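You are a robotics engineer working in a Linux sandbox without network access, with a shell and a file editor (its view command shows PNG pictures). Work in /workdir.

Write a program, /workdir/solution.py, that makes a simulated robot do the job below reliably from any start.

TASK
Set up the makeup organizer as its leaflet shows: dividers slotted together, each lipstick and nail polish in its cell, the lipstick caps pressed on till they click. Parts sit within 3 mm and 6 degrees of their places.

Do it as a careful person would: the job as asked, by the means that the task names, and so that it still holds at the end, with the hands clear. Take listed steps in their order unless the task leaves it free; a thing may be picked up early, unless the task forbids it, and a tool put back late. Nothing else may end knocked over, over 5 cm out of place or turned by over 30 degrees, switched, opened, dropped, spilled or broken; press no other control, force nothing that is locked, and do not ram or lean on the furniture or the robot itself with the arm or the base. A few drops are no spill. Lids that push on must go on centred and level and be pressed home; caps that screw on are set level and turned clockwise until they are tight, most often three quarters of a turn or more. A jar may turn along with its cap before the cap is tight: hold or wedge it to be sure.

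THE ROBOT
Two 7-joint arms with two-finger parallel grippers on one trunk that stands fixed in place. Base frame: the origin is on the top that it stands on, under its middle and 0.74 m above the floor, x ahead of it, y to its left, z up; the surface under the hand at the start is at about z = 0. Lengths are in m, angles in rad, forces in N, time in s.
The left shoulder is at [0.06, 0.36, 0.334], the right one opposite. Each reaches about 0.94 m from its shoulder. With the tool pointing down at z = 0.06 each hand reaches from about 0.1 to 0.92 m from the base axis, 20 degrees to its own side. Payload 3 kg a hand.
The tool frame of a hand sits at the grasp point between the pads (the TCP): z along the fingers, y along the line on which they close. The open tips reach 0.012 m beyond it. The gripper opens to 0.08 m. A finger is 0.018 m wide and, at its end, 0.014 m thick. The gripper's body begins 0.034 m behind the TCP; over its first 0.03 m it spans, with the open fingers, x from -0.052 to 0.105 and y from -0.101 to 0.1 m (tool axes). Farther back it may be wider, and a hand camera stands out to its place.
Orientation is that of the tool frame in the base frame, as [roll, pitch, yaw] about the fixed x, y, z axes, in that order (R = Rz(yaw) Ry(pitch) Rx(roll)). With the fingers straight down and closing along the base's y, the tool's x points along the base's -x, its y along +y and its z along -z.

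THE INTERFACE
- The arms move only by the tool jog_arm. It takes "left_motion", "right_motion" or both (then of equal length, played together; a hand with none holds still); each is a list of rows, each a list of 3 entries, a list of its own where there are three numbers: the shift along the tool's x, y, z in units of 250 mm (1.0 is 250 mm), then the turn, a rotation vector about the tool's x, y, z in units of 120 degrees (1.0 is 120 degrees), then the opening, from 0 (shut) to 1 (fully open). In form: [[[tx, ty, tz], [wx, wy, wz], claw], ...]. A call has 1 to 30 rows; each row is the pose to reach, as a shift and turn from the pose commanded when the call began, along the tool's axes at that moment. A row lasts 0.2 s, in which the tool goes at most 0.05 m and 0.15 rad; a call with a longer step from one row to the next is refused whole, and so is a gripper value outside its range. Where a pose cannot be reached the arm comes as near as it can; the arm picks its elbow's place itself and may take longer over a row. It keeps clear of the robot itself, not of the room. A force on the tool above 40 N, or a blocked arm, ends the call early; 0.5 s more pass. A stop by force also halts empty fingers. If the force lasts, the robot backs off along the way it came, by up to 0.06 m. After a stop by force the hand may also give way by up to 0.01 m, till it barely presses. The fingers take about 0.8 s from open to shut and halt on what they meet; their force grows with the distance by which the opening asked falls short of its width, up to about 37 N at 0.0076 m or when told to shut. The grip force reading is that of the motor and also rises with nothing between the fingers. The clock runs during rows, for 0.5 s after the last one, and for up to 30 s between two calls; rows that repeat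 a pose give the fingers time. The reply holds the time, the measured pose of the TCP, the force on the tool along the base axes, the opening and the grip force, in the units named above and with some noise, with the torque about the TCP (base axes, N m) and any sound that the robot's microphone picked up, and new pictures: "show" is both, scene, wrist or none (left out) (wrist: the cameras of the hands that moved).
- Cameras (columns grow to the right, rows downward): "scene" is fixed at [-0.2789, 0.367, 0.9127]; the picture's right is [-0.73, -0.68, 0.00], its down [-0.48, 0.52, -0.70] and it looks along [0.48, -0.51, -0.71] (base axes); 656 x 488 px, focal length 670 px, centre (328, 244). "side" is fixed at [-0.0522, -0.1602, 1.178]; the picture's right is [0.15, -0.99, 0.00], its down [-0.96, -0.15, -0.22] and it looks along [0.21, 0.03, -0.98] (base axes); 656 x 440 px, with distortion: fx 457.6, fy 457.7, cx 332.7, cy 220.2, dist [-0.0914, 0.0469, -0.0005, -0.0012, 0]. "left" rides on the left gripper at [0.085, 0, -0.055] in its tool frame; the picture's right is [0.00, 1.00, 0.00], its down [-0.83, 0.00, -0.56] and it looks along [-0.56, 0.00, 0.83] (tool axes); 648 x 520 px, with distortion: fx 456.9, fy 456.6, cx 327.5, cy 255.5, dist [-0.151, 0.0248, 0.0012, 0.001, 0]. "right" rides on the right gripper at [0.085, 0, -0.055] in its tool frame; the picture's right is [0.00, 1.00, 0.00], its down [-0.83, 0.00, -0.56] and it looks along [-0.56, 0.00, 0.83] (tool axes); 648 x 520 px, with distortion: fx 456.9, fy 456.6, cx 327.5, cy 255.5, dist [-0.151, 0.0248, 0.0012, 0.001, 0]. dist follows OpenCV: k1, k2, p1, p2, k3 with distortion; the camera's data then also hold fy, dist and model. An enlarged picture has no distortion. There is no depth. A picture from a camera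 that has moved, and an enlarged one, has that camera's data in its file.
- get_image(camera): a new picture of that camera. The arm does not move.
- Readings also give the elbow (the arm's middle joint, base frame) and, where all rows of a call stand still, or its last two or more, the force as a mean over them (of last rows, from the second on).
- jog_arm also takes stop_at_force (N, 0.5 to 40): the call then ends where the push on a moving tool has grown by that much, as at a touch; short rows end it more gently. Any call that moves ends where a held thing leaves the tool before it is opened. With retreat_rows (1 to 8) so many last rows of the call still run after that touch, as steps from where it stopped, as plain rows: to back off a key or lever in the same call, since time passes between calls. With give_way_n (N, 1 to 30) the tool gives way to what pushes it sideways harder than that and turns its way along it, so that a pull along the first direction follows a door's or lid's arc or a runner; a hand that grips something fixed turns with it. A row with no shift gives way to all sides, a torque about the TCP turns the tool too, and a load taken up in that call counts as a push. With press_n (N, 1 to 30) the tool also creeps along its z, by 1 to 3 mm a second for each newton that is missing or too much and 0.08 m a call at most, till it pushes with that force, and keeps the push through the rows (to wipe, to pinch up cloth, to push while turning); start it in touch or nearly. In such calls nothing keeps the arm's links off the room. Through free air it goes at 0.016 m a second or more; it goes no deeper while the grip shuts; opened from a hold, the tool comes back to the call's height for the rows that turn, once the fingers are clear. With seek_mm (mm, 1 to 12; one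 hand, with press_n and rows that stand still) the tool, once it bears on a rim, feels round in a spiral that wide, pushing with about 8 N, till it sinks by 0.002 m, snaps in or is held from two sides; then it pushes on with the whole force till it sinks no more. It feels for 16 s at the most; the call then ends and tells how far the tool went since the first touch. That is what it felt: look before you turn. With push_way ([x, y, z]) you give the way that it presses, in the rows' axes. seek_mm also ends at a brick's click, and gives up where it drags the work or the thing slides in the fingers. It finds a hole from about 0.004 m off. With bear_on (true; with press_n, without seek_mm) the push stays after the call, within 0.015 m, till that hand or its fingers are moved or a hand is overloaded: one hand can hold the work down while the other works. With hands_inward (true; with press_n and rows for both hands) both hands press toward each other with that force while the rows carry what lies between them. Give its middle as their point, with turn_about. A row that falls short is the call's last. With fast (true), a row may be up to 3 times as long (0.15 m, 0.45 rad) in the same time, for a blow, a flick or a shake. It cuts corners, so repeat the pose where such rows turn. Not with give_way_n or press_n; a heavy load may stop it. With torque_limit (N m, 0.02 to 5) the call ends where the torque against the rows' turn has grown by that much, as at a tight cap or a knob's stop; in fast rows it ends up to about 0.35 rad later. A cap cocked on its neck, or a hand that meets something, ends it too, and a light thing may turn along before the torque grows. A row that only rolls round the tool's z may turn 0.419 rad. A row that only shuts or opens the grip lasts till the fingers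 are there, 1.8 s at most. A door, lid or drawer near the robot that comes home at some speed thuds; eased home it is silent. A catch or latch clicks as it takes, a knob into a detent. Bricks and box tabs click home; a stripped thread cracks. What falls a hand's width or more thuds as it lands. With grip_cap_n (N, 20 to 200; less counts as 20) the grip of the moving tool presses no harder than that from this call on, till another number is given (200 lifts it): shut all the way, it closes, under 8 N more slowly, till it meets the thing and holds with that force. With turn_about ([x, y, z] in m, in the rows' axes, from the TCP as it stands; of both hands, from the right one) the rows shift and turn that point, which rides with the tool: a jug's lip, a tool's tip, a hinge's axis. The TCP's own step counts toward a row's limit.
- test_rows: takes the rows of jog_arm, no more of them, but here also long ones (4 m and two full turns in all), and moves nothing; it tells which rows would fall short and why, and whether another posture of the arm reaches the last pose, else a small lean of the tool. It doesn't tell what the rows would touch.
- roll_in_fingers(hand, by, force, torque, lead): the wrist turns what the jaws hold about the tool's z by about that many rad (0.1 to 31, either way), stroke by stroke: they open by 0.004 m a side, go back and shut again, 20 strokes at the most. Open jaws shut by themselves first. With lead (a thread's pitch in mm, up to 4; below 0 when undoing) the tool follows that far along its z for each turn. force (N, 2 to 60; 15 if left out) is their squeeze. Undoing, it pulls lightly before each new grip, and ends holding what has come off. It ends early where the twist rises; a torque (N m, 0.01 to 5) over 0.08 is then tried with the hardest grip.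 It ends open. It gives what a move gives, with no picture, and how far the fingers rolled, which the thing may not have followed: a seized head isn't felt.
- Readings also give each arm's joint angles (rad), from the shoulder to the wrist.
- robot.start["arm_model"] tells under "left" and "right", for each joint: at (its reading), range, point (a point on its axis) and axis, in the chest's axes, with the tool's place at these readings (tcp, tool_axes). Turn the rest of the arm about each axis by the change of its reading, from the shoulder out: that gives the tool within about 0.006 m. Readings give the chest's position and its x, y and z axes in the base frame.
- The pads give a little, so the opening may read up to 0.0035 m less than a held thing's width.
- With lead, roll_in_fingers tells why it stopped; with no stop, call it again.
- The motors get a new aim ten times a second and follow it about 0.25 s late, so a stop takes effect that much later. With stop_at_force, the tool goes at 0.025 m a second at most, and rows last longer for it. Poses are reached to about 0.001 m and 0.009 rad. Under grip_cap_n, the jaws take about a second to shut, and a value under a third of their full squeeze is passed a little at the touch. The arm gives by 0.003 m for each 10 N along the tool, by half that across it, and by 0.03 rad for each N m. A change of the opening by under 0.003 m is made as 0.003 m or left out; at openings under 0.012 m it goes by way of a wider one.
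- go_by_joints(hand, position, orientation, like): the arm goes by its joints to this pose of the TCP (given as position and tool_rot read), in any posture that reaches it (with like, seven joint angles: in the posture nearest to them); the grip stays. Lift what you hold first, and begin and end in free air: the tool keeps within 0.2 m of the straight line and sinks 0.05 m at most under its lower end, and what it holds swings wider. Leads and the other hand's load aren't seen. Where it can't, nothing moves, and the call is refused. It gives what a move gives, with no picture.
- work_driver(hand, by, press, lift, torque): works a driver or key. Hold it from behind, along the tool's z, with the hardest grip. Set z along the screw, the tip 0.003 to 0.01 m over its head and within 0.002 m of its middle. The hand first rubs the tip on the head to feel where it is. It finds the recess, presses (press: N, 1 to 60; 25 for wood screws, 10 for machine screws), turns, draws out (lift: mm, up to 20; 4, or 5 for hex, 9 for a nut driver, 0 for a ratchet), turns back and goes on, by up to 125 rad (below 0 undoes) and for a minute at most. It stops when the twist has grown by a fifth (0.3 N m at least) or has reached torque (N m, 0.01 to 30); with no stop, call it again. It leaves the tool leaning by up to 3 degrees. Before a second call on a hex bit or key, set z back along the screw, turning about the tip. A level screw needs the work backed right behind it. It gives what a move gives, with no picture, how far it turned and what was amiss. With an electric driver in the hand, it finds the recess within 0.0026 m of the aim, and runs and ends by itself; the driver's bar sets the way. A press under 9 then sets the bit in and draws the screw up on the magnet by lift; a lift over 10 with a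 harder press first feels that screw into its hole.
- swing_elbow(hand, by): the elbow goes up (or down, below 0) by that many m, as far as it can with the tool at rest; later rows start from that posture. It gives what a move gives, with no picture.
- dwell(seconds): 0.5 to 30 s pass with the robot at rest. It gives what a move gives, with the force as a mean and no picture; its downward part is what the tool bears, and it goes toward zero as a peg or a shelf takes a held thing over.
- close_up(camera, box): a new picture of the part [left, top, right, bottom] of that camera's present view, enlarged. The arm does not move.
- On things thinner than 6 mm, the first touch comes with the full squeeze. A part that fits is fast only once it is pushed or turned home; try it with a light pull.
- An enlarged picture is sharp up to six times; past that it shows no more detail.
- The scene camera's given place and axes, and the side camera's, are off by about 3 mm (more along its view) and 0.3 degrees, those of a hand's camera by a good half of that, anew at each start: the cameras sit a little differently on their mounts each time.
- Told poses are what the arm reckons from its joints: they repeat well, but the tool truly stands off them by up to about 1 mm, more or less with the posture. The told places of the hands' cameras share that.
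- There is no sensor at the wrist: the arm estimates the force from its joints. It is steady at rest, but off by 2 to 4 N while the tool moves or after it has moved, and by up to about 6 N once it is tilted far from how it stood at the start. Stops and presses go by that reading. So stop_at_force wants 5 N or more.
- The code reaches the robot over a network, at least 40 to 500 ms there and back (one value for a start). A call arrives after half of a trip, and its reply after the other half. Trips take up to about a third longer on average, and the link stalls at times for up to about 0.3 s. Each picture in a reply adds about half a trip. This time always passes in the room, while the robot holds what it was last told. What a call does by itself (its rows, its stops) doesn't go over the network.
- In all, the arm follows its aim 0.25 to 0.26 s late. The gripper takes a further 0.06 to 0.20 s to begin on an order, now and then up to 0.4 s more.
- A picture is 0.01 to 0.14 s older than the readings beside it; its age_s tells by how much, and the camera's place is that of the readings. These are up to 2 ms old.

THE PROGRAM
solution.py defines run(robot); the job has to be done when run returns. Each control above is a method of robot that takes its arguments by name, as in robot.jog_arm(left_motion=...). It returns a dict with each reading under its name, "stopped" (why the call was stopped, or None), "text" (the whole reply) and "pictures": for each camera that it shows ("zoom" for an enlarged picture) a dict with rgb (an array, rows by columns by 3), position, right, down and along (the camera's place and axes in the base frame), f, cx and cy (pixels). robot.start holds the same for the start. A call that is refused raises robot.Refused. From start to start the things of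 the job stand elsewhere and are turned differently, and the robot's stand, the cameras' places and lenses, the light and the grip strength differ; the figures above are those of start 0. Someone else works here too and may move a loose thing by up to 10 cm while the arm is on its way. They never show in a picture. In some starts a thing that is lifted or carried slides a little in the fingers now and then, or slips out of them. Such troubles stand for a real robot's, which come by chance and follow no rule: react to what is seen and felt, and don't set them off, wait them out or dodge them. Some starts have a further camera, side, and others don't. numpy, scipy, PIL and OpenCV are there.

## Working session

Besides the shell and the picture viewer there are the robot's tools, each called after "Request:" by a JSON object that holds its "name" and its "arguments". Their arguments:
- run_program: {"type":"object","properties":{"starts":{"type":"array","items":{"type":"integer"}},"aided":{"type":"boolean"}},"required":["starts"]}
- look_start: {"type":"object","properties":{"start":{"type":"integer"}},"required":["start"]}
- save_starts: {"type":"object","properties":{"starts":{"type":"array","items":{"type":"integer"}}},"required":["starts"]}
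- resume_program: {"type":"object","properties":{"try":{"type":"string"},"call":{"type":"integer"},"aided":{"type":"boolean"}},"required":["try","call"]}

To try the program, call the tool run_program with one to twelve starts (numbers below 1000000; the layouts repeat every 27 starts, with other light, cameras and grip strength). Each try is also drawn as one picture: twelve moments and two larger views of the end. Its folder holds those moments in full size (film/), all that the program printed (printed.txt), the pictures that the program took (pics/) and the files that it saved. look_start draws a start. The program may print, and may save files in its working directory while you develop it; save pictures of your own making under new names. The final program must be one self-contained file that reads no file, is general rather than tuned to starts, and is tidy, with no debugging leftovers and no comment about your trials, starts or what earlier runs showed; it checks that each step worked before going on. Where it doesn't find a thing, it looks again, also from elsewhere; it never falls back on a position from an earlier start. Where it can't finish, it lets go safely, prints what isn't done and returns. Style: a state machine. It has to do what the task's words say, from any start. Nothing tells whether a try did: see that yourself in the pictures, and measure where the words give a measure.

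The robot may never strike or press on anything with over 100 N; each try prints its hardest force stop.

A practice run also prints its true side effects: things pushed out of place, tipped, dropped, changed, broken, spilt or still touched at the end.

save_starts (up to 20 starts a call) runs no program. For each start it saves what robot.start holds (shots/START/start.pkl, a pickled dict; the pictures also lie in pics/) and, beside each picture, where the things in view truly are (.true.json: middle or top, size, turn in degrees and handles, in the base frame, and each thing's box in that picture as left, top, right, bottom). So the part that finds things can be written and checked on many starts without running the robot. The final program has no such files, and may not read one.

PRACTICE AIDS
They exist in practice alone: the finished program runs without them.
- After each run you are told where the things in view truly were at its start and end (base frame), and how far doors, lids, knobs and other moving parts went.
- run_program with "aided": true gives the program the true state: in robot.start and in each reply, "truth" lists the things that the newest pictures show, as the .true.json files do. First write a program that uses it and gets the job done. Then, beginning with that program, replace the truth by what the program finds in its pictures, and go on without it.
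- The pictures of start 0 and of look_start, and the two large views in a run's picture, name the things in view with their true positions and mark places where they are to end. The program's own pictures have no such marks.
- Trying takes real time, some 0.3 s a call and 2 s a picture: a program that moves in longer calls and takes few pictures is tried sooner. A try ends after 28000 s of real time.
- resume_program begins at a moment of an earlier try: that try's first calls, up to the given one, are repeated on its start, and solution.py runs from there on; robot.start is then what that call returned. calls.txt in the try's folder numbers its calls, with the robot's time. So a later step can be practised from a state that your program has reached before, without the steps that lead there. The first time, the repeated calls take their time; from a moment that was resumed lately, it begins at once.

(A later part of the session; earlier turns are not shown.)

```bash
cd /workdir/dev; cat src/g_plan.py
```

```text
# ---------------------------------------------------------------- where the parts belong, and how to get them there

COLUMNS = dict(zip(COLOURS, (-60, -20, 20, 60)))
CAP_SEAT, CAP_LOOSE = 35.8 * MM, 10 * MM
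TOLERANCE = {LONG: (2.2 * MM, 3 * DEG), SHORT: (2.2 * MM, 4 * DEG), LIPSTICK: (2.3 * MM, 4 * DEG),
             POLISH: (2.9 * MM, 5 * DEG), CAP: (9 * MM, 10 * DEG)}


class Place:
    """A place in the tray, whose label is at -y. A cap's place is on the lipstick in that cell."""

    def __init__(self, table, kind, colour, x, y, yaws):
        self.table, self.kind, self.colour = table, kind, colour
        self.local, self.yaws = shift(x * MM, y * MM, SEAT[TRAY]), yaws
        self.parts = [part for part in table.parts if part.kind == kind and part.colour in (None, colour)]
        self.lipstick = next((part for part in table.parts
                              if kind == CAP and (part.kind, part.colour) == (LIPSTICK, colour)), None)
        self.release_height = CAP_LOOSE if kind == CAP else 0
        self.name = "cap of the " + self.lipstick.name if kind == CAP else self.parts[0].name

    def poses(self):
        seat = self.table.tray.pose @ self.local
        if self.kind == CAP:
            seat = make_pose(apply(self.lipstick.pose, (0, 0, CAP_SEAT)), seat[:3, :3])
        return [seat @ turn(Z, yaw) for yaw in self.yaws]

    def filled(self):
        """A stand-in for what will be in this place."""
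        thing = Thing(CAPPED if self.kind == CAP else self.kind, self.colour)
        thing.pose = self.table.tray.pose @ self.local @ turn(Z, self.yaws[0])
        return thing

    def nearest_pose(self, thing):
        """The pose in this place that a thing gets to with the least turn."""
        pose = min(self.poses(), key=lambda pose: norm(twist_between(pose, thing.pose)[3:]))
        return pose @ turn(Z, twist_between(pose, thing.pose)[5]) if thing.is_round else pose

    def miss(self, thing):
        """How far a thing is from this place: its middle in metres, and its turn in radians."""
        pose = self.nearest_pose(thing)
        return norm(thing.middle - apply(pose, thing.shape.middle)), norm(twist_between(pose, thing.pose)[3:])

    def occupant(self):
        tray = self.table.tray
        if tray.pose is None or (self.kind == CAP and self.lipstick.base is not tray):
            return None
        return next((part for part in self.parts if part.base is tray and part in self.table.parts
                     and (np.array(self.miss(part)) < TOLERANCE[self.kind]).all()), None)

    def is_done(self):
        return self.lipstick.kind == CAPPED if self.kind == CAP else self.occupant() is not None


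def leaflet_places(table):
    """The places in the order of the leaflet's steps."""
    return ([Place(table, LONG, None, 0, -4, (0, math.pi))]
            + [Place(table, SHORT, None, x, 0, (math.pi / 2,)) for x in (0, -40, 40)]
            + [Place(table, LIPSTICK, colour, x, -20, CIRCLE) for colour, x in COLUMNS.items()]
            + [Place(table, CAP, colour, x, -20, CIRCLE) for colour, x in COLUMNS.items()]
            + [Place(table, POLISH, colour, x, 16, CIRCLE[::6]) for colour, x in COLUMNS.items()])


HOVER = 0.085
PITCHES = np.radians([0, 12, -12, 25, -25, 38, -34, -39, 46, 52])
RELEASE_PLAY = 7 * MM
TABLE_MARGIN = 2.5 * MM
EASY_POSTURE, AWKWARD_POSTURE = 0.25, 2.2

# Where the fingers may take each kind: towards the camera and up from the foot, the width there (all mm), the cost.
GRIPS = {LONG: [(20, 28, 4, 0), (-20, 28, 4, 0.6), (58, 28, 4, 0.8)], SHORT: [(-18, 28, 4, 0), (18, 28, 4, 0.5)],
         LIPSTICK: [(0, 53, 17.8, 0), (0, 29, 23.6, 0.3)], POLISH: [(0, 65, 17.4, 0), (0, 53, 17.4, 0.3)],
         CAPPED: [(0, 63, 24, 0), (0, 29, 24, 0.3)],
         CAP: [(0, 27, 23.7, 0), (0, 17, 23.7, 0.2), (0, 7, 23.7, 0.4)]}
# A lying thing may be taken a little askew, for the closing fingers turn it square.
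SKEW_GRIPS = {LIPSTICK: (0, 24, 23.6, 0.4), CAPPED: (0, 35, 24, 0.4), POLISH: (0, 18, 31.8, 0.8),
              CAP: (0, 17, 23.7, 0.2)}
SKEWS, SKEW_LENGTH = np.radians([0, 11, -11, 22, -22]), 35 * MM
# A lying cap may also be taken by its ends or across its corners: the turn from the usual grip, and the grip.
END_GRIPS = [(90, (0, 17.3, 34.6, 0.8)), (55, (0, 17.3, 41.5, 2.5)), (-55, (0, 17.3, 41.5, 2.5))]

Grasp = collections.namedtuple("Grasp", "cost thing pose hold width opening")
Reach = collections.namedtuple("Reach", "cost arm pose joints way")
Pick = collections.namedtuple("Pick", "cost grasp reach")


def tightness(gap):
    return 80 * max(0, 0.009 - gap)


def tilt(pose):
    """The angle between a tool and straight down."""
    return math.acos(np.clip(-pose[Z, Z], -1, 1))


def around(balls, point, distance=0.3):
    return balls[norm(balls[:, :3] - point) < distance + balls[:, 3]]


def grip_frames(thing):
    """The most upright tool poses that take a thing, each with the width, the cost and a skew."""
    pose, found = thing.pose, []
    if thing.is_divider:
        lines = [side * pose[:3, Y] for side in (-1, 1) if abs(pose[Z, Y]) < 0.75]
    elif abs(pose[Z, Z]) > 0.995:
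        lines = rot(Z, CIRCLE + heading(pose[:3, X]))[..., X]
    else:
        lines = [side * unit(np.cross(pose[:3, Z], UP)) for side in (-1, 1)]
    grips = list(itertools.product(lines, GRIPS[thing.kind], [0]))
    if thing.kind in SKEW_GRIPS and abs(pose[Z, Z]) < 0.2:
        grips += itertools.product(lines, [SKEW_GRIPS[thing.kind]], SKEWS)
        grips += [(rot(Z, yaw * DEG) @ line, grip, 0) for line in lines for yaw, grip in END_GRIPS if thing.kind == CAP]
    for closing, (x, z, width, cost), skew in grips:
        down = unit(closing * closing[Z] - UP)
        axes = np.column_stack([np.cross(closing, down), closing, down])
        side = np.sign(axes[:, X] @ pose[:3, X])
        found.append((make_pose(apply(pose, (side * x * MM, 0, z * MM)), axes), width * MM, cost + 3 * abs(skew), skew))
    return found


class Planner:
    """Chooses how to take a thing and where to let go of it. It holds for one state of the table."""

    def __init__(self, room, shunned):
        self.room, self.table, self.shunned = room, room.table, shunned
        self.reaches, self.puts = {}, {}

    def reach(self, arm, pose, way=UP):
        """How an arm comes down to a tool pose along a straight way, or None."""
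        key = (arm.name, way is UP, *pose.round(3).ravel())
        if key not in self.reaches:
            self.reaches[key] = self.room.best_posture(arm, [above(pose, HOVER, way), pose], shun=self.shunned)
        return self.reaches[key] and Reach(self.reaches[key][0], arm, pose, self.reaches[key][1], way)

    def slanting_reach(self, arm, grasp):
        """Close to its own foot an arm has no room to rise straight up, but it can come in the way its hand leans."""
        way = UP - unit(grasp.pose[:3, Z] * (1, 1, 0))
        if tilt(grasp.pose) < 5 * DEG or norm((grasp.pose[:3, 3] - arm.shoulder)[:2]) > 0.25:
            return None
        reach = self.reach(arm, grasp.pose, way)
        if reach:
            balls = around(self.room.obstacles(grasp.thing), grasp.thing.middle)
            for pose in line_between(grasp.pose, above(grasp.pose, HOVER, way), 0.01):
                if min(self.room.hand_gap(pose, grasp.opening, balls), grasp.thing.gap_to(pose @ grasp.hold, balls)) < 2 * MM:
                    return None
        return reach and reach._replace(cost=reach.cost + 0.5)

    def grasps(self, thing, obstacles=None):
        """The grasps that the surroundings leave room for, the best first."""
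        room, own, found = self.room, thing.balls(), []
        balls = around(room.obstacles() if obstacles is None else obstacles, thing.middle)
        for (frame, width, cost, skew), pitch in itertools.product(grip_frames(thing), PITCHES):
            square = frame @ turn(Y, pitch)
            rise = max(0, TABLE_MARGIN - room.hand_height(square, width + 0.02))
            square = above(square, rise)
            if rise > 6.5 * MM or box_gap(hand_boxes(width + 3 * MM), square, own) < 0.8 * MM:
                continue
            pose = make_pose(square[:3, 3], rot(Z, skew) @ square[:3, :3])
            span = width * math.cos(skew) + SKEW_LENGTH * abs(math.sin(skew))
            gap, opening = max((room.hand_gap(pose, span + play, balls), span + play) for play in (0.009, 0.018))
            hold = inverse(square) @ thing.pose
            if thing.is_round:
                by_ends = abs(hold[Y, Z]) > 0.95
                hold = hold @ turn(Z, heading(hold[Z, :3]) if by_ends else heading(hold[Y, :3]) - math.pi / 2)
            if gap > 2 * MM:
                found.append(Grasp(cost + 0.5 * abs(pitch) + tightness(gap), thing, pose, hold, width, opening))
        return sorted(found, key=lambda grasp: grasp.cost)

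    def picks(self, grasps, bound=lambda: np.inf):
        """The grasps that an arm can reach, for as long as they may cost less than the bound."""
        for grasp in grasps:
            if grasp.cost + EASY_POSTURE > bound():
                return
            for arm in self.room.arms:
                reach = self.reach(arm, grasp.pose) or self.slanting_reach(arm, grasp)
                if reach and grasp.cost + reach.cost < bound():
                    yield Pick(grasp.cost + reach.cost, grasp, reach)

    def can_take(self, thing, obstacles):
        return any(True for _ in self.picks(self.grasps(thing, obstacles)))

    def put(self, arm, grasp, goals, least_gap):
        """The easiest way to bring a held thing to one of the goals, or None."""
        room, opening, options, best = self.room, grasp.width + RELEASE_PLAY, [], None
        poses = [goal @ inverse(grasp.hold) for goal in goals]
        if tilt(poses[0]) > 55 * DEG or room.hand_height(poses[0], opening) < TABLE_MARGIN - 1 * MM:
            return None
        balls = around(room.obstacles(grasp.thing), goals[0][:3, 3])
        for pose in poses:
            gap = room.hand_gap(pose, opening, balls)
            if gap > least_gap:
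                options.append((tightness(gap) + tilt(pose), pose))
        for cost, pose in sorted(options, key=lambda option: option[0]):
            if best and cost + EASY_POSTURE > best.cost:
                break
            reach = self.reach(arm, pose)
            if reach and (best is None or cost + reach.cost < best.cost):
                best = reach._replace(cost=cost + reach.cost)
        return best

    def put_in(self, arm, grasp, place):
        key = (arm.name, place, *grasp.hold.round(3).ravel())
        if key not in self.puts:
            goals = [above(pose, place.release_height) for pose in place.poses()]
            self.puts[key] = self.put(arm, grasp, goals, 1.2 * MM)
        return self.puts[key]

    def direct_pick(self, things, place, good_enough=0.0):
        """The best pick from which one of the things can go straight to the place, or None."""
        best = Pick(np.inf, None, None)
        grasps = sorted((grasp for thing in things for grasp in self.grasps(thing)), key=lambda grasp: grasp.cost)
        grasps = [grasp for grasp in grasps if tilt(place.poses()[0] @ inverse(grasp.hold)) < 55 * DEG]
        for pick in self.picks(grasps, lambda: best.cost - EASY_POSTURE if best.cost > good_enough else 0):
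            put = self.put_in(pick.reach.arm, pick.grasp, place)
            if put and pick.cost + put.cost < best.cost:
                best = pick._replace(cost=pick.cost + put.cost)
        return best if best.grasp else None

    def free_spots(self, thing):
        """Open places on the table, the best first."""
        spots = np.array([(x, y) for x in np.arange(0.2, 0.58, 0.025) for y in np.arange(-0.55, 0.4, 0.025)])
        balls = self.room.obstacles(thing)
        balls = balls[balls[:, Z] < 0.2][::5]
        space = np.array([(norm(balls[:, :2] - spot) - balls[:, 3]).min() for spot in spots]) - thing.shape.radius
        score = np.minimum(space, 0.08) - 0.08 * norm(spots - (0.36, -0.05))
        score[space < 0.015] = -np.inf
        found = []
        while len(found) < 5 and np.isfinite(score.max()):
            found.append(spots[score.argmax()])
            score[norm(spots - found[-1]) < 0.12] = -np.inf
        return found

    def set_downs(self, arm, grasp):
        """Ways to put a held thing down on an open place: standing if it can be, else lying in one of many turns."""
        thing = grasp.thing
        ways = [np.eye(4)] if thing.kind != CAP or thing.examined else []
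        if not thing.is_divider:
            axes = (Y,) if thing.is_round else (Y, X)
            ways += [turn(axis, side * math.pi / 2) for axis in axes for side in (-1, 1)]
        for way, spot in itertools.product(ways, self.free_spots(thing)):
            goals = [shift(*spot) @ thing.set_down(turn(Z, yaw) @ way) for yaw in CIRCLE]
            groups = [goals] if way[Z, Z] > 0.5 else [goals[k:k + 3] for k in range(0, len(goals), 3)]
            yield from filter(None, (self.put(arm, grasp, group, 4 * MM) for group in groups))

    def put_aside(self, arm, grasp, place):
        """Where to put down a thing that cannot go to its place as it is held, and how much that helps (0 to 2)."""
        thing, best = grasp.thing, (-np.inf, None)
        believed = thing.base, thing.local
        for put in itertools.islice(self.set_downs(arm, grasp), 16):
            thing.put_on(None, put.pose @ grasp.hold)
            pick = place and self.direct_pick([thing], place, 2 * AWKWARD_POSTURE)
            if pick or place is None:
                use = 2 - 0.2 * max(0, pick.cost - 2 * AWKWARD_POSTURE) if pick else 2
            else:
                use = int(best[0] < 1 and (thing.pose[Z, Z] > 0.95 or self.can_stand_up(thing)))
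            thing.base, thing.local = believed
            best = max(best, (use - 0.4 * max(0, put.cost - AWKWARD_POSTURE), put), key=lambda option: option[0])
            if best[0] == 2:
                break
        return best

    def can_stand_up(self, thing):
        return any(True for _ in self.picks([grasp for grasp in self.grasps(thing) if self.stands_up(grasp)]))

    def stands_up(self, grasp):
        return self.room.hand_height(inverse(grasp.hold), grasp.opening) > TABLE_MARGIN - 1 * MM

    def relay_pick(self, things, place):
        """The best pick from which one of the things can be put down where it is easier to take, or None."""
        best, tried = (-99, None), collections.Counter()
        grasps = [grasp._replace(cost=grasp.cost + (0 if self.stands_up(grasp) else 1.5))
                  for thing in things for grasp in self.grasps(thing)]
        picks = list(itertools.islice(self.picks(sorted(grasps, key=lambda grasp: grasp.cost)), 40))
        for pick in sorted(picks, key=lambda pick: pick.cost):
            sort = (pick.reach.arm, round(pick.grasp.hold[Z, Z], 1), round(pick.grasp.hold[X, Z], 1))
            tried[sort] += 1
            if tried[sort] == 1 and len(tried) <= 5:
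                best = max(best, (self.put_aside(pick.reach.arm, pick.grasp, place)[0], pick), key=lambda b: b[0])
                if best[0] == 2:
                    break
        return best[1]

    def blockers(self, thing):
        """The fewest parts that have to go for a thing to be taken; those in the tray stay if they can."""
        near = [part for part in self.table.known(thing) if part in self.table.parts
                and not (part.is_divider and part.base) and norm(part.middle - thing.middle) < 0.2]
        if not self.can_take(thing, self.room.obstacles(*near)):
            return []
        for part in sorted(near, key=lambda part: (part.base is None, -norm(part.middle - thing.middle))):
            rest = [other for other in near if other is not part]
            if self.can_take(thing, self.room.obstacles(*rest)):
                near = rest
        return near

    def clearing_pick(self, things, depth=1):
        """A pick that takes away a part that stands in the way of one of the things, or None."""
        blockers = [part for thing in things for part in self.blockers(thing)]
        for part in sorted(blockers, key=lambda part: part.base is not None):
            pick = self.relay_pick([part], None)
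            if pick:
                return pick
        return self.clearing_pick(blockers, depth - 1) if depth else None

    def early_pick(self, places, but):
        """A pick that brings out into the open a part that could not be taken once the tray is full, or None."""
        loose = [part for part in self.table.parts if part.base is None]
        later = np.concatenate([self.room.obstacles(*loose)] + [place.filled().balls() for place in places])
        for part in loose:
            if part not in but and not self.can_take(part, later):
                pick = self.relay_pick([part], None) or self.clearing_pick([part])
                if pick:
                    return pick
        return None
```

```bash
cd /workdir/dev; cat src/h_job.py; cat dbg.py
```

```text
# ---------------------------------------------------------------- the job

OVERVIEW = [(0.4, 0.22), (0.15, -0.04), (0.45, -0.1), (0.3, -0.3), (0.2, -0.56), (0.55, -0.55)]
SEARCH_GRID = np.array([(x, y) for x in (0.1, 0.33, 0.56) for y in (-0.7, -0.42, -0.14, 0.14, 0.42)])
CALIBRATION_VIEWS = [(0.17, 0, 0), (0.33, 34, 90), (0.2, 60, 180), (0.2, -12, 270), (0.3, 62, 0), (0.17, 34, 180),
                     (0.3, -8, 90)]
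FAST, SLOW, CREEP = 15 * MM, 3 * MM, 1 * MM
ENTRY, RIM, FINGER_TIP = 34 * MM, 22.7 * MM, 12 * MM
NUDGES = [(0, 0), (-0.8, 0), (0.8, 0), (0, 0.8), (0, -0.8), (-1.7, 0), (1.7, 0)]
TRAY_HALVES = [[(x, -0.044, 0), (x + 0.09, 0.044, 0.06)] for x in (-0.09, 0)]
MOST_SETBACKS, MOST_REPEATS, MOST_PICKS = 60, 12, 10


def is_large(change):
    return norm(change[:3]) > 15 * MM or norm(change[3:]) > 12 * DEG


class Job:
    """A state machine: each state is a method that does one step and returns the next state."""

    def __init__(self, robot):
        self.table = Table()
        self.driver = Driver(robot, self.table)
        self.room = self.driver.room
        self.places = leaflet_places(self.table)
        self.place = self.arm = self.grasp = self.target = self.view = None
        self.setbacks, self.picks, self.examinations = (collections.Counter() for _ in range(3))
        self.troubles = (Setback, robot.Refused)
        self.misses = 0
        self.inspected = False

    def run(self):
        state = self.survey
        while state:
            try:
                state = state()
            except self.troubles as setback:
                print("setback:", setback)
                self.setbacks[str(setback)] += 1
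                hopeless = self.setbacks.total() > MOST_SETBACKS or self.setbacks[str(setback)] > MOST_REPEATS
                state = self.give_up if hopeless else self.recover

    # ---- looking

    def planner(self):
        return Planner(self.room, self.driver.shunned)

    def look(self, arm):
        self.view = self.driver.picture(arm)
        self.table.update([self.view])
        return self.view

    def view_of(self, point, distance, arms, pitches=(34, 22, 46, 10), yaws=CIRCLE[::2]):
        """Bring a camera to look at a point and take a picture, or return None."""
        balls, options = self.room.obstacles(), []
        for rank, pitch in enumerate(pitches):
            for arm, yaw in itertools.product(arms, yaws):
                pose = viewing_pose(point, distance, yaw, pitch * DEG)
                if min(self.room.hand_gap(pose, FULL_OPENING, balls), self.room.hand_height(pose, 0) - 0.04) > 0.02:
                    found = self.room.best_posture(arm, [pose], shun=self.driver.shunned)
                    if found:
                        options.append((found[0] + 0.3 * rank + 0.1 * abs(found[1] - arm.joints).max(), arm, found[1]))
            if any(option[0] < 0.3 * rank + 0.6 for option in options):
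                break
        for _, arm, joints in sorted(options, key=lambda option: option[0])[:3]:
            if self.driver.try_to_bring(arm, joints):
                return self.driver.picture(arm)
        return None

    def survey(self):
        left, right = self.driver.arms
        for arm in self.driver.arms:
            self.driver.jog(arm, above(arm.aim, max(0, 0.35 - arm.pose[Z, 3])))
        views = [self.view_of((x, y, 0), 0.46, [left if y > -0.2 else right]) for x, y in OVERVIEW]
        views = [view for view in views if view]
        self.table.update(views)
        self.table.find_wall(views)
        return self.choose

    def calibrate(self):
        tray = self.table.tray
        arm = next(arm for arm in self.driver.arms[::-1] if not arm.calibrated)
        views = [self.view_of(tray.middle, distance, [arm], (pitch, (pitch + 34) / 2),
                              heading(tray.pose[:3, X]) + np.radians([yaw, yaw - 35, yaw + 35]))
                 for distance, pitch, yaw in CALIBRATION_VIEWS]
        views = [view for view in views if view]
        self.table.find_front(views)
        arm.calibrated = calibrate(arm, views, self.table) < 1.8 * MM
        if not arm.calibrated:
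            arm.mount_error = np.eye(4)
            self.table.update(views[-1:])
            raise Setback("the views of the tray disagree")
        return self.choose

    def search(self):
        """Look for what is lost, near where it was first, and each time from other places and with other turns."""
        random = np.random.default_rng(self.setbacks.total())
        near = [thing.last_seen[:2, 3] for thing in self.table.lost() if thing.last_seen is not None]
        spots = sorted(SEARCH_GRID + random.uniform(-0.06, 0.06, SEARCH_GRID.shape),
                       key=lambda spot: norm(spot - (near[0] if near else OVERVIEW[2])))
        for x, y in near + spots:
            view = self.view_of((x, y, 0), 0.42, self.driver.arms, yaws=random.choice(CIRCLE, 7, replace=False))
            if view:
                self.table.update([view])
            if not self.table.lost():
                return self.choose
        raise Setback("not found: " + ", ".join(thing.name for thing in self.table.lost()))

    def examine(self):
        """Look at one end of a cap, to learn which is the open one. Where that fails twice, move it into the open."""
        cap = self.unexamined_caps()[0]
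        self.examinations[cap] += 1
        if self.examinations[cap] > 2:
            del self.examinations[cap]
            planner = self.planner()
            pick = planner.relay_pick([cap], None) or planner.clearing_pick([cap])
            if pick:
                return self.begin(pick, None)
            cap.lose()
            raise Setback("a cap can be neither seen nor taken")
        view = self.view_of(cap.middle, 0.19, self.driver.arms, (-4, 6, -14),
                            heading(cap.pose[:3, Z]) + np.radians([0, 180, 25, -25, 155, -155]))
        if view:
            self.table.update([view])
            if self.confirm(cap, [view]):
                self.table.find_mouth(cap, view)
            if cap.examined:
                del self.examinations[cap]
            else:
                self.driver.shunned.append((view.arm.name, view.arm.joints))
        return self.choose

    def unexamined_caps(self):
        return [part for part in self.table.parts if part.kind == CAP and not part.examined]

    def confirm(self, thing, views):
        """Measure a resting thing. Tells whether the views show it; it is lost if they show that it is not there."""
        table, believed = self.table, thing.pose
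        if believed is not None:
            if table.measure(thing, views) > FAIR_FIT:
                return True
            likeness, sights = table.settle(thing, views, 6 * MM)
            if likeness > FAIR_LIKENESS and sights > 0.15:
                return True
            thing.pose = believed
            if judge(thing, views, table.known(thing))[1] < 0.3:
                return False
            thing.lose()
        raise Setback("the %s is not where it was" % thing.name)

    def look_closely(self, arm, thing):
        """Measure a resting thing, after what it rests on, from where the hand is. Tells whether it was seen."""
        view = self.look(arm)
        if thing.base is not None:
            self.confirm(thing.base, [view])
        return self.confirm(thing, [view]) and self.confirm(thing, [self.driver.close_up(view, thing.skin)])

    def look_at_load(self, view):
        arm = view.arm
        self.table.measure_held(arm.load, self.driver.close_up(view, arm.load.skin))

    # ---- one part

    def choose(self):
        table = self.table
        if table.lost():
            return self.search
        if not all(arm.calibrated for arm in self.driver.arms):
            return self.calibrate
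        self.place = place = next((place for place in self.places if not place.is_done()), None)
        if self.arm and self.arm.load:
            self.place = place if place and self.arm.load in place.parts else None
            return self.carry
        if self.unchecked_dividers():
            return self.check_seating
        for self.place in self.places:
            if self.place.kind == CAP and self.place.occupant():
                return self.press
        self.place, placed = place, [other.occupant() for other in self.places]
        if not self.inspected and (place is None or any(part not in placed for part in table.riders(table.tray))):
            return self.inspect
        if place is None:
            return self.finish
        if place.kind == CAP and self.unexamined_caps():
            return self.examine
        things = [part for part in place.parts if part in table.parts and part not in placed]
        return self.begin(*self.next_pick(things, place))

    def begin(self, pick, place):
        if self.picks[pick.grasp.thing] >= MOST_PICKS:
            raise Setback("the %s has been taken too often" % pick.grasp.thing.name)
        self.arm, self.grasp, self.target, self.place = pick.reach.arm, pick.grasp, pick.reach, place
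        return self.approach

    def next_pick(self, things, place):
        """What to take next, and the place that it is for: None if it only has to be moved aside."""
        planner = self.planner()
        pick = place.kind not in (LONG, SHORT) and planner.early_pick(self.places, things)
        if pick and self.picks[pick.grasp.thing] < 3:
            return pick, None
        pick = planner.direct_pick(things, place) or planner.relay_pick(things, place)
        if pick:
            return pick, place
        pick = planner.clearing_pick(things)
        if pick:
            return pick, None
        raise Setback("no way to take the " + things[0].name)

    def approach(self):
        """Come down to the part in two stages, and aim anew at each."""
        driver, table, arm, grasp, thing = self.driver, self.table, self.arm, self.grasp, self.grasp.thing
        grip = inverse(thing.pose) @ grasp.pose
        driver.set_opening(arm, grasp.opening)
        driver.bring(arm, self.target.joints)
        pose, low = grasp.pose, thing.balls()[:, Z].max() + 12 * MM - self.room.hand_height(grasp.pose, 0)
        for height in (min(max(low, 35 * MM), HOVER), None):
            if not self.look_closely(arm, thing) and not height:
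                driver.shunned.append((arm.name, self.target.joints))
                raise Setback("the %s could not be seen" % thing.name)
            for other in table.known(table.leaflet, thing):
                if height and other.base is None and norm(other.middle - thing.middle) < 0.1:
                    table.measure(other, showing(other, [self.view]))
            change, pose = twist_between(pose, thing.pose @ grip), thing.pose @ grip
            if (is_large(change) or (thing.kind == CAP and self.place and not thing.examined)
                    or self.room.hand_gap(pose, grasp.opening, self.room.obstacles()) < 1.2 * MM):
                raise Setback("things near the %s have moved" % thing.name)
            driver.jog(arm, above(pose, arm.aim[Z, 3] - pose[Z, 3], self.target.way), FAST)
            if height and not driver.feel(arm, above(pose, height, self.target.way), SLOW, 12):
                driver.shunned.append((arm.name, self.target.joints))
                raise Setback("the hand met something above the " + thing.name)
        self.grasp = grasp._replace(pose=pose)
        return self.take

    def take(self):
        driver, arm, grasp, thing = self.driver, self.arm, self.grasp, self.grasp.thing
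        if not driver.feel(arm, grasp.pose, SLOW, 12):
            driver.shunned.append((arm.name, self.target.joints))
            raise Setback("the hand met something on its way to the " + thing.name)
        driver.set_opening(arm, 0)
        if not max(grasp.width - 4.5 * MM, 0.6 * MM) < arm.gap < grasp.width + 2 * MM:
            driver.set_opening(arm, grasp.opening)
            raise Setback("the fingers did not close on the " + thing.name)
        miss = twist_between(arm.pose, grasp.pose)
        thing.base, thing.examined = arm, thing.examined and not thing.is_divider
        thing.local = thing.hold = twist_pose(miss * (1, 0, 1, 0, 1, 0)) @ grasp.hold
        arm.load, arm.held_gap, self.misses, self.inspected = thing, arm.gap, 0, False
        self.picks[thing] += 1
        self.rise(arm)
        return self.carry

    def rise(self, arm):
        start, way = arm.aim, self.target.way if self.target and self.target.arm is arm else UP
        self.driver.jog(arm, above(start, 30 * MM, way), SLOW)
        self.driver.jog(arm, above(start, HOVER, way), FAST)

    def carry(self):
        arm, place, thing = self.arm, self.place, self.arm.load
        self.look_at_load(self.driver.picture(arm))
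        planner, self.grasp = self.planner(), self.grasp._replace(hold=thing.hold)
        self.target = place and self.misses < len(NUDGES) and planner.put_in(arm, self.grasp, place)
        state = self.insert if self.target else self.set_down
        self.target = self.target or planner.put_aside(arm, self.grasp, place)[1]
        if self.target is None:
            raise Setback("no way to put down the " + thing.name)
        self.driver.bring(arm, self.target.joints)
        return state

    def aim_at_place(self, views):
        """Measure the held thing and its place in more pictures. Gives the tool pose at which it is in place."""
        place, thing, tray = self.place, self.arm.load, self.table.tray
        is_close = bool(views)
        views.append(self.look(self.arm))
        self.confirm(tray, views)
        if is_close:
            foot = apply(place.nearest_pose(thing), thing.shape.skin[thing.shape.skin[:, Z] < 20 * MM])
            views.append(self.driver.close_up(views[-1], np.concatenate([thing.skin, foot])))
            self.table.measure_held(thing, views[-1])
        else:
            self.look_at_load(views[-1])
        if not self.confirm(place.lipstick or tray, views) and is_close:
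            raise Setback("the place of the %s could not be seen" % thing.name)
        seat = place.nearest_pose(thing) @ inverse(thing.local)
        if is_large(twist_between(self.target.pose, above(seat, place.release_height))):
            raise Setback("the place of the %s has moved" % thing.name)
        return seat

    def slot_entry(self, seat):
        """Tool poses that dip one end of the long divider into its slot, lay it against the wall, and level it."""
        thing = self.arm.load
        end = np.sign(thing.local[X, X]) * thing.shape.bounds[1, X]
        corner = seat @ thing.local @ shift(x=end)
        return [corner @ shift(x=np.sign(end) * outward * MM, z=height * MM) @ turn(Y, rise * MM / (2 * end))
                @ shift(x=-end) @ inverse(thing.local)
                for outward, height, rise in ((-1.5, 30, 8), (-1.5, 18, 8), (1.5, 18, 8), (1.5, 18, 0))]

    def insert(self):
        driver, arm, place, thing, views = self.driver, self.arm, self.place, self.arm.load, []
< truncated lines 300-319 >
...id not go in" % thing.name)
        self.let_go(self.table.tray, goal if thing.is_divider or place.kind == CAP else thing.pose)
        return self.check

    def sink(self, seat, height, force):
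        """Lower the hand gently from where it is aimed to a height over its seat. Tells whether it got there."""
        aim = self.arm.aim
        return self.driver.feel(self.arm, above(aim, seat[Z, 3] + height - aim[Z, 3]), CREEP, force)

    def slot_in(self, seat):
        """Lower a divider into its slots, and push it home if it sticks near the bottom."""
        arm = self.arm
        entry = self.slot_entry(seat) if arm.load.kind == LONG else [above(seat, ENTRY - 2 * MM)]
        if all(self.driver.feel(arm, pose, CREEP, 8) for pose in entry):
            self.sink(seat, -2.5 * MM, 8)
            if 1 * MM < arm.pose[Z, 3] - seat[Z, 3] < 10 * MM:
                self.sink(seat, -5 * MM, 22)

    def set_down(self):
        arm, thing = self.arm, self.arm.load
        self.look_at_load(self.look(arm))
        pose = self.target.pose
        drop = (pose @ thing.local)[Z, 3] + thing.shape.lowest((pose @ thing.local)[:3, :3])
        pose = above(pose, -drop)
        self.driver.feel(arm, above(pose, 6 * MM), SLOW, 12)
        self.driver.feel(arm, above(pose, -1.5 * MM), CREEP, 6)
        self.let_go(None, thing.pose)
        return self.check

    def let_go(self, base, pose):
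        arm = self.arm
        arm.load.put_on(base, pose)
        arm.load = None
        self.driver.set_opening(arm, self.grasp.width + RELEASE_PLAY)
        self.rise(arm)

    def check(self):
        self.look_closely(self.arm, self.grasp.thing)
        return self.choose

    def check_seating(self):
        """Look at a divider from the side, since a hand sees it edge on and so cannot tell how deep it sits."""
        divider, tray = self.unchecked_dividers()[0], self.table.tray
        view = self.view_of(divider.middle, 0.2, self.driver.arms, (-4, 6, -12),
                            heading(divider.pose[:3, X]) + np.radians([90, -90, 70, -70, 110, -110, 50, -50, 130, -130]))
        if view is None:
            raise Setback("no way to look at the " + divider.name)
        self.table.update([view])
        if self.confirm(tray, [view]):
            views = [self.driver.close_up(view, np.concatenate([divider.skin, divider.skin + 0.02 * UP]))]
            if self.table.measure_seating(divider, divider.pose, views) > FAIR_FIT:
                divider.examined = True
                return self.choose
        self.driver.shunned.append((view.arm.name, view.arm.joints))
        raise Setback("the %s could not be seen in its slots" % divider.name)

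    def unchecked_dividers(self):
        return [part for part in self.table.riders(self.table.tray) if part.is_divider and not part.examined]

    def press(self):
        """Press a cap that sits loosely on its lipstick home with the shut fingers."""
        driver, place, planner = self.driver, self.place, self.planner()
        cap = place.occupant()
        top = shift(*apply(place.poses()[0], (0, 0, cap.shape.bounds[1, Z] + FINGER_TIP)))
        balls = self.room.obstacles(cap)
        poses = [top @ turn(Z, heading(self.table.tray.pose[:3, X]) + yaw) @ TOOL_DOWN for yaw in CIRCLE[::2]]
        reaches = [planner.reach(arm, pose) for arm in driver.arms for pose in poses
                   if self.room.hand_gap(pose, 0, balls) > 3 * MM]
        if not any(reaches):
            raise Setback("no way to press the " + place.name)
        reach = min(filter(None, reaches), key=lambda reach: reach.cost + (reach.arm is not self.arm))
        arm = self.arm = reach.arm
        self.inspected = False
        driver.set_opening(arm, 0)
        driver.bring(arm, reach.joints)
        self.look_closely(arm, cap)
        pose = make_pose(np.r_[cap.middle[:2], reach.pose[Z, 3]], reach.pose[:3, :3])
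        if is_large(twist_between(reach.pose, pose)):
            raise Setback("the %s has moved" % place.name)
        driver.jog(arm, above(pose, HOVER), FAST)
        clicked = driver.feel(arm, above(pose, 14 * MM), SLOW, 12) and self.push_home(pose)
        print("pressed", (arm.pose[Z, 3] - pose[Z, 3]) * 1e3, clicked)
        self.rise(arm)
        if not clicked:
            raise Setback("the %s did not click" % place.name)
        self.table.parts.remove(cap)
        place.lipstick.become(CAPPED)
        self.look_closely(arm, place.lipstick)
        return self.choose

    def push_home(self, pose):
        """Push down harder step by step, and keep the fingers from drifting sideways. Tells whether it clicked."""
        driver, arm = self.driver, self.arm
        idle = arm.force[Z]
        self.sink(pose, -2 * MM, 5)
        clicked = False
        while arm.aim[Z, 3] > pose[Z, 3] - 14 * MM:
            clicked |= "snap" in driver.reply["text"]
            if arm.force[Z] - idle > (10 if clicked else 31):
                break
            drift = arm.pose[:2, 3] - pose[:2, 3]
            if not driver.jog(arm, shift(*-0.6 * drift, -1.2 * MM) @ arm.aim, pause=1):
                break
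        return clicked or "snap" in driver.reply["text"]

    def inspect(self):
        """Measure all that is in the tray from two sides."""
        tray, sightings = self.table.tray, collections.defaultdict(list)
        for side in (math.pi / 2, -math.pi / 2):
            view = self.view_of(tray.middle, 0.22, self.driver.arms, (16, 26, 34),
                                heading(tray.pose[:3, X]) + side + np.radians([0, -25, 25, -50, 50]))
            if view is None:
                continue
            self.table.update([view])
            self.confirm(tray, [view])
            views = [self.driver.close_up(view, apply(tray.pose, box_corners(np.array([half]))))
                     for half in TRAY_HALVES]
            self.confirm(tray, [view] + views)
            for part in self.table.riders(tray):
                if self.confirm(part, showing(part, views)):
                    sightings[part].append(part.local[:3, 3])
        if not sightings:
            raise Setback("the tray could not be seen")
        for part, places in sightings.items():
            part.local = make_pose(np.mean(places, 0), part.local[:3, :3])
        self.inspected = True
        return self.choose

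    def recover(self):
        for arm in self.driver.arms:
            if self.room.hand_height(arm.pose, arm.opening) < 0.09:
                self.rise(arm)
        return self.choose

    def give_up(self):
        """Put down what is held: on an open place if there is a way to one, else right under the hand."""
        arm, self.place = self.arm, None
        with contextlib.suppress(*self.troubles):
            if arm and arm.load:
                self.carry()
                self.set_down()
        with contextlib.suppress(*self.troubles):
            if arm and arm.load:
                self.driver.feel(arm, above(arm.aim, -arm.aim[Z, 3]), SLOW, 6)
                self.let_go(None, arm.load.pose)
            self.recover()
        return self.finish

    def finish(self):
        for arm in self.driver.arms:
            with contextlib.suppress(*self.troubles):
                self.driver.park(arm)
        for place in self.places:
            if not place.is_done():
                print("not done:", place.name)


def run(robot):
    Job(robot).run()


# ---- dev only
import pickle, time as _time, os, sys as _sys, builtins as _b, traceback as _tb
np.set_printoptions(precision=3, suppress=True, linewidth=200)
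_LOG=open('log.txt','w',buffering=1); _T0=_time.time()
def log(*a): _b.print(*a,file=_LOG)
def print(*a): log('>>',*a); (_b.print(*a) if str(a[0]).startswith(('setback','not done','END')) else None)
def short(r): return ' | '.join(l for l in r['text'].split('\n') if not l.startswith(('left_','right_','chest','time','left joints','right joints','truth','stops so far')))[:260]
def _mm(v): return '['+' '.join('%.1f'%(x*1e3) for x in v)+']'
def _tw(t): return _mm(t[:3])+'('+' '.join('%.2f'%(x/DEG) for x in t[3:])+')'
class Spy:
    def __init__(s, robot):
        s.r=robot; s.start=robot.start; s.Refused=robot.Refused; s.n=0; s.last=robot.start; s.truth=robot.start.get('truth'); s.tag=''; s.pic=None
    def __getattr__(s, name):
        def f(**kw):
            s.flush()
            try: r=getattr(s.r,name)(**kw)
            except s.Refused as e:
                log('  REFUSED',name,e); raise
            s.n+=1
            if r.get('truth'): s.truth=r['truth']
            if 'time' in r and name not in('get_image','close_up'):
                s.last=r
                h=kw.get('hand') or ('left' if 'left_motion' in kw else 'right')
                extra=short(r)
                if extra or r['stopped'] or (name=='jog_arm' and s.tag not in('survey','calibrate')):
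                    log('    #%d %.1f %s %s p%s F%s gap %.1f/%.0f %s'%(s.n,r['time'],name[:3],h[0],_mm(r[h+'_position']),r[h+'_ft_force'],r[h+'_finger_gap']*1e3,r[h+'_grasp_force'],extra))
            for c,p in r.get('pictures',{}).items():
                d={k:v for k,v in p.items() if k!='rgb'}
                d['png']=cv2.imencode('.png',p['rgb'][:,:,::-1])[1]
                d['camera']=kw.get('camera');d['truth']=r.get('truth');d['tag']=s.tag
                d['state']={k:v for k,v in s.last.items() if k.startswith(('left_','right_'))}
                d['n']=s.n; d['before']=s.model(); s.pic=d; log('    #%d picture'%s.n)
            return r
        return f
    def model(s):
        J=s.job; A=J.all; idx=lambda b: None if b is None else b.name if isinstance(b,Arm) else A.index(b); cp=lambda m: None if m is None else m.copy()
        return dict(high=J.table.high.copy(),things=[(idx(t.base),cp(t.local),dict(mouth=t.examined,kind=t.kind,hold=cp(t.hold),last_seen=cp(t.last_seen),gone=t not in J.table.things)) for t in A],
            arms={a.name:(a.mount_error.copy(),a.mat_tint,a.held_gap,a.opening) for a in J.driver.arms},
            job=dict(place=J.place and J.places.index(J.place),arm=J.arm and J.arm.name,grasp=J.grasp and tuple(J.grasp._replace(thing=idx(J.grasp.thing))),
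                     target=J.target and (J.target.cost,J.target.arm.name,J.target.pose,J.target.joints,J.target.way),aims={a.name:a.aim for a in J.driver.arms},cal={a.name:a.calibrated for a in J.driver.arms}))
    def flush(s):
        if s.pic: s.pic['after']=s.model(); pickle.dump(s.pic,open('p%04d.pkl'%s.pic['n'],'wb')); s.pic=None
def _vs_truth(th):
    c=[t for t in (SPY.truth or []) if t['name']==(th.name.replace('capped ','') if th.kind!=TRAY else 'makeup organizer')]
    if not c or th.pose is None: return ''
    mid=th.middle if th.kind!=CAPPED else apply(th.pose,(0,0,0.0325)); t=min(c,key=lambda t:norm(mid-t['centre']))
    return ' vs truth %s tilt %.0f/%s'%(_mm(mid-t['centre']),math.acos(min(1,th.pose[2,2]))/DEG,t.get('tilt'))
_lose=Thing.lose
def _lose2(s): log('      LOST',s.name); _lose(s)
Thing.lose=_lose2
_find=Table.find
def _find2(s,t,v):
    r=_find(s,t,v)
    if r and SPY.tag!='survey': log('      FOUND',t.name,_mm(t.middle),'up',t.pose[2,:3],_vs_truth(t))
    return r
Table.find=_find2
class Stop(BaseException): pass
def _wrap(name):
    f=getattr(Job,name)
    def g(s):
        SPY.tag=name
        log('%s #%d [%.0fs] %s'%(name.upper(),SPY.n,SPY.last['time'],'%s %s tilt %.0f'%(s.grasp.thing.name,s.arm.name,tilt(s.target.pose)/DEG) if name in('approach','insert','set_down') else ''))
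        SPY.flush(); pickle.dump(dict(state=name,model=SPY.model(),readings={k:v for k,v in SPY.last.items() if k.startswith(('left_','right_'))},start={k:v for k,v in SPY.start.items() if k in('arm_model','chest position')}),open('s%04d.pkl'%SPY.n,'wb'))
        HOOK(s,name)
        return f(s)
    g.__name__=name; setattr(Job,name,g)
for _n in STATES if 'STATES' in globals() else 'survey calibrate search choose approach take carry insert set_down check press recover finish inspect examine give_up check_seating'.split():
    if hasattr(Job,_n): _wrap(_n)
def HOOK(job,name):
    if job.setbacks.total()>=LIMIT: raise Stop
LIMIT=12; RESUME=None
def _load(T,A,arms,m):
    T.high=m.get('high',T.high)
    for n,a in arms.items(): a.mount_error,a.mat_tint,a.held_gap,a.opening=m['arms'][n]
    for t,(b,l,c) in zip(A,m['things']):
        t.base=None if b is None else arms[b] if isinstance(b,str) else A[b]; t.local=l
        if isinstance(b,str): arms[b].load=t
        if isinstance(c,dict):
            t.become(c['kind']); t.examined=c.get('mouth',False); t.hold=c['hold']; t.last_seen=c['last_seen']
            if c['gone']: T.parts.remove(t)
def _resume(J,R):
    m=R['model']; arms={a.name:a for a in J.driver.arms}; _load(J.table,J.all,arms,m); j=m['job']
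    J.place=None if j['place'] is None else J.places[j['place']]; J.arm=arms.get(j['arm'])
    if j['grasp']: J.grasp=Grasp(*j['grasp']); J.grasp=J.grasp._replace(thing=J.all[J.grasp.thing])
    if j['target']: t=j['target']; J.target=Reach(t[0],arms[t[1]],t[2],t[3],t[4] if len(t)>4 else UP)
    for n,a in arms.items(): a.aim=j['aims'][n]; a.calibrated=j['cal'][n]
    J.survey=getattr(J,R['state'])
_mh=Table.measure_held
def _mh2(s,th,v):
    global QUIET
    h=th.hold; QUIET=True; r=_mh(s,th,v); QUIET=False; t=twist_between(np.eye(4),th.local@inverse(h))
    log('      held %s s=%.2f %s%s%s'%(th.name,r,_tw(t),_vs_truth(th),' SLIP'*(th.hold is not h))); return r
Table.measure_held=_mh2
_me=Table.measure
def _me2(s,th,vs):
    p=th.pose; m=th.middle; r=_me(s,th,vs)
    if vs and SPY.tag not in('survey','calibrate') and _sys._getframe(1).f_code.co_name!='settle':
        log('      fit %s s=%.2f d%s(%.1f)%s'%(th.name,r,_mm(th.middle-m),Rotation.from_matrix(th.pose[:3,:3]@p[:3,:3].T).as_rotvec()[2]/DEG,_vs_truth(th)))
    return r
Table.measure=_me2
_ms=Table.measure_seating
def _ms2(s,th,seat,vs):
    r=_ms(s,th,seat,vs); log('      seating %s s=%.2f %s%s'%(th.name,r,_tw(twist_between(seat,th.pose)),_vs_truth(th))); return r
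Table.measure_seating=_ms2
_cal=calibrate
def calibrate(arm,views,table):
    r=_cal(arm,views,table); log('      cal',arm.name,len(views),'%.2f'%(r*1e3),_tw(twist_between(np.eye(4),arm.mount_error))); return r
_gbj=Driver.go_by_joints
def _gbj2(s,arm,j):
    r=_gbj(s,arm,j)
    if not r: log('      go_by_joints missed',arm.name,j,arm.joints-j,s.reply['stopped'])
    return r
Driver.go_by_joints=_gbj2
def run(robot):
    global SPY
    SPY=Spy(robot)
    if RESUME: SPY.start={**SPY.start,**RESUME['start']}; SPY.n=RESUME['n']
    job=SPY.job=Job(SPY); job.all=job.table.things
    if RESUME: _resume(job,RESUME)
    try: job.run()
    except Stop: print('END stopped by dev hook')
    except Exception: log(_tb.format_exc()); print('END crash',_tb.format_exc()[-300:])
    SPY.flush(); print('END t=%.0f real=%.0f setbacks=%d'%(SPY.last['time'],_time.time()-_T0,job.setbacks.total()))
    log('FINAL',[(pl.name,[round(x,1) for x in np.array(pl.miss(pl.occupant()))/(MM,DEG)]) for pl in job.places if pl.occupant()])
```

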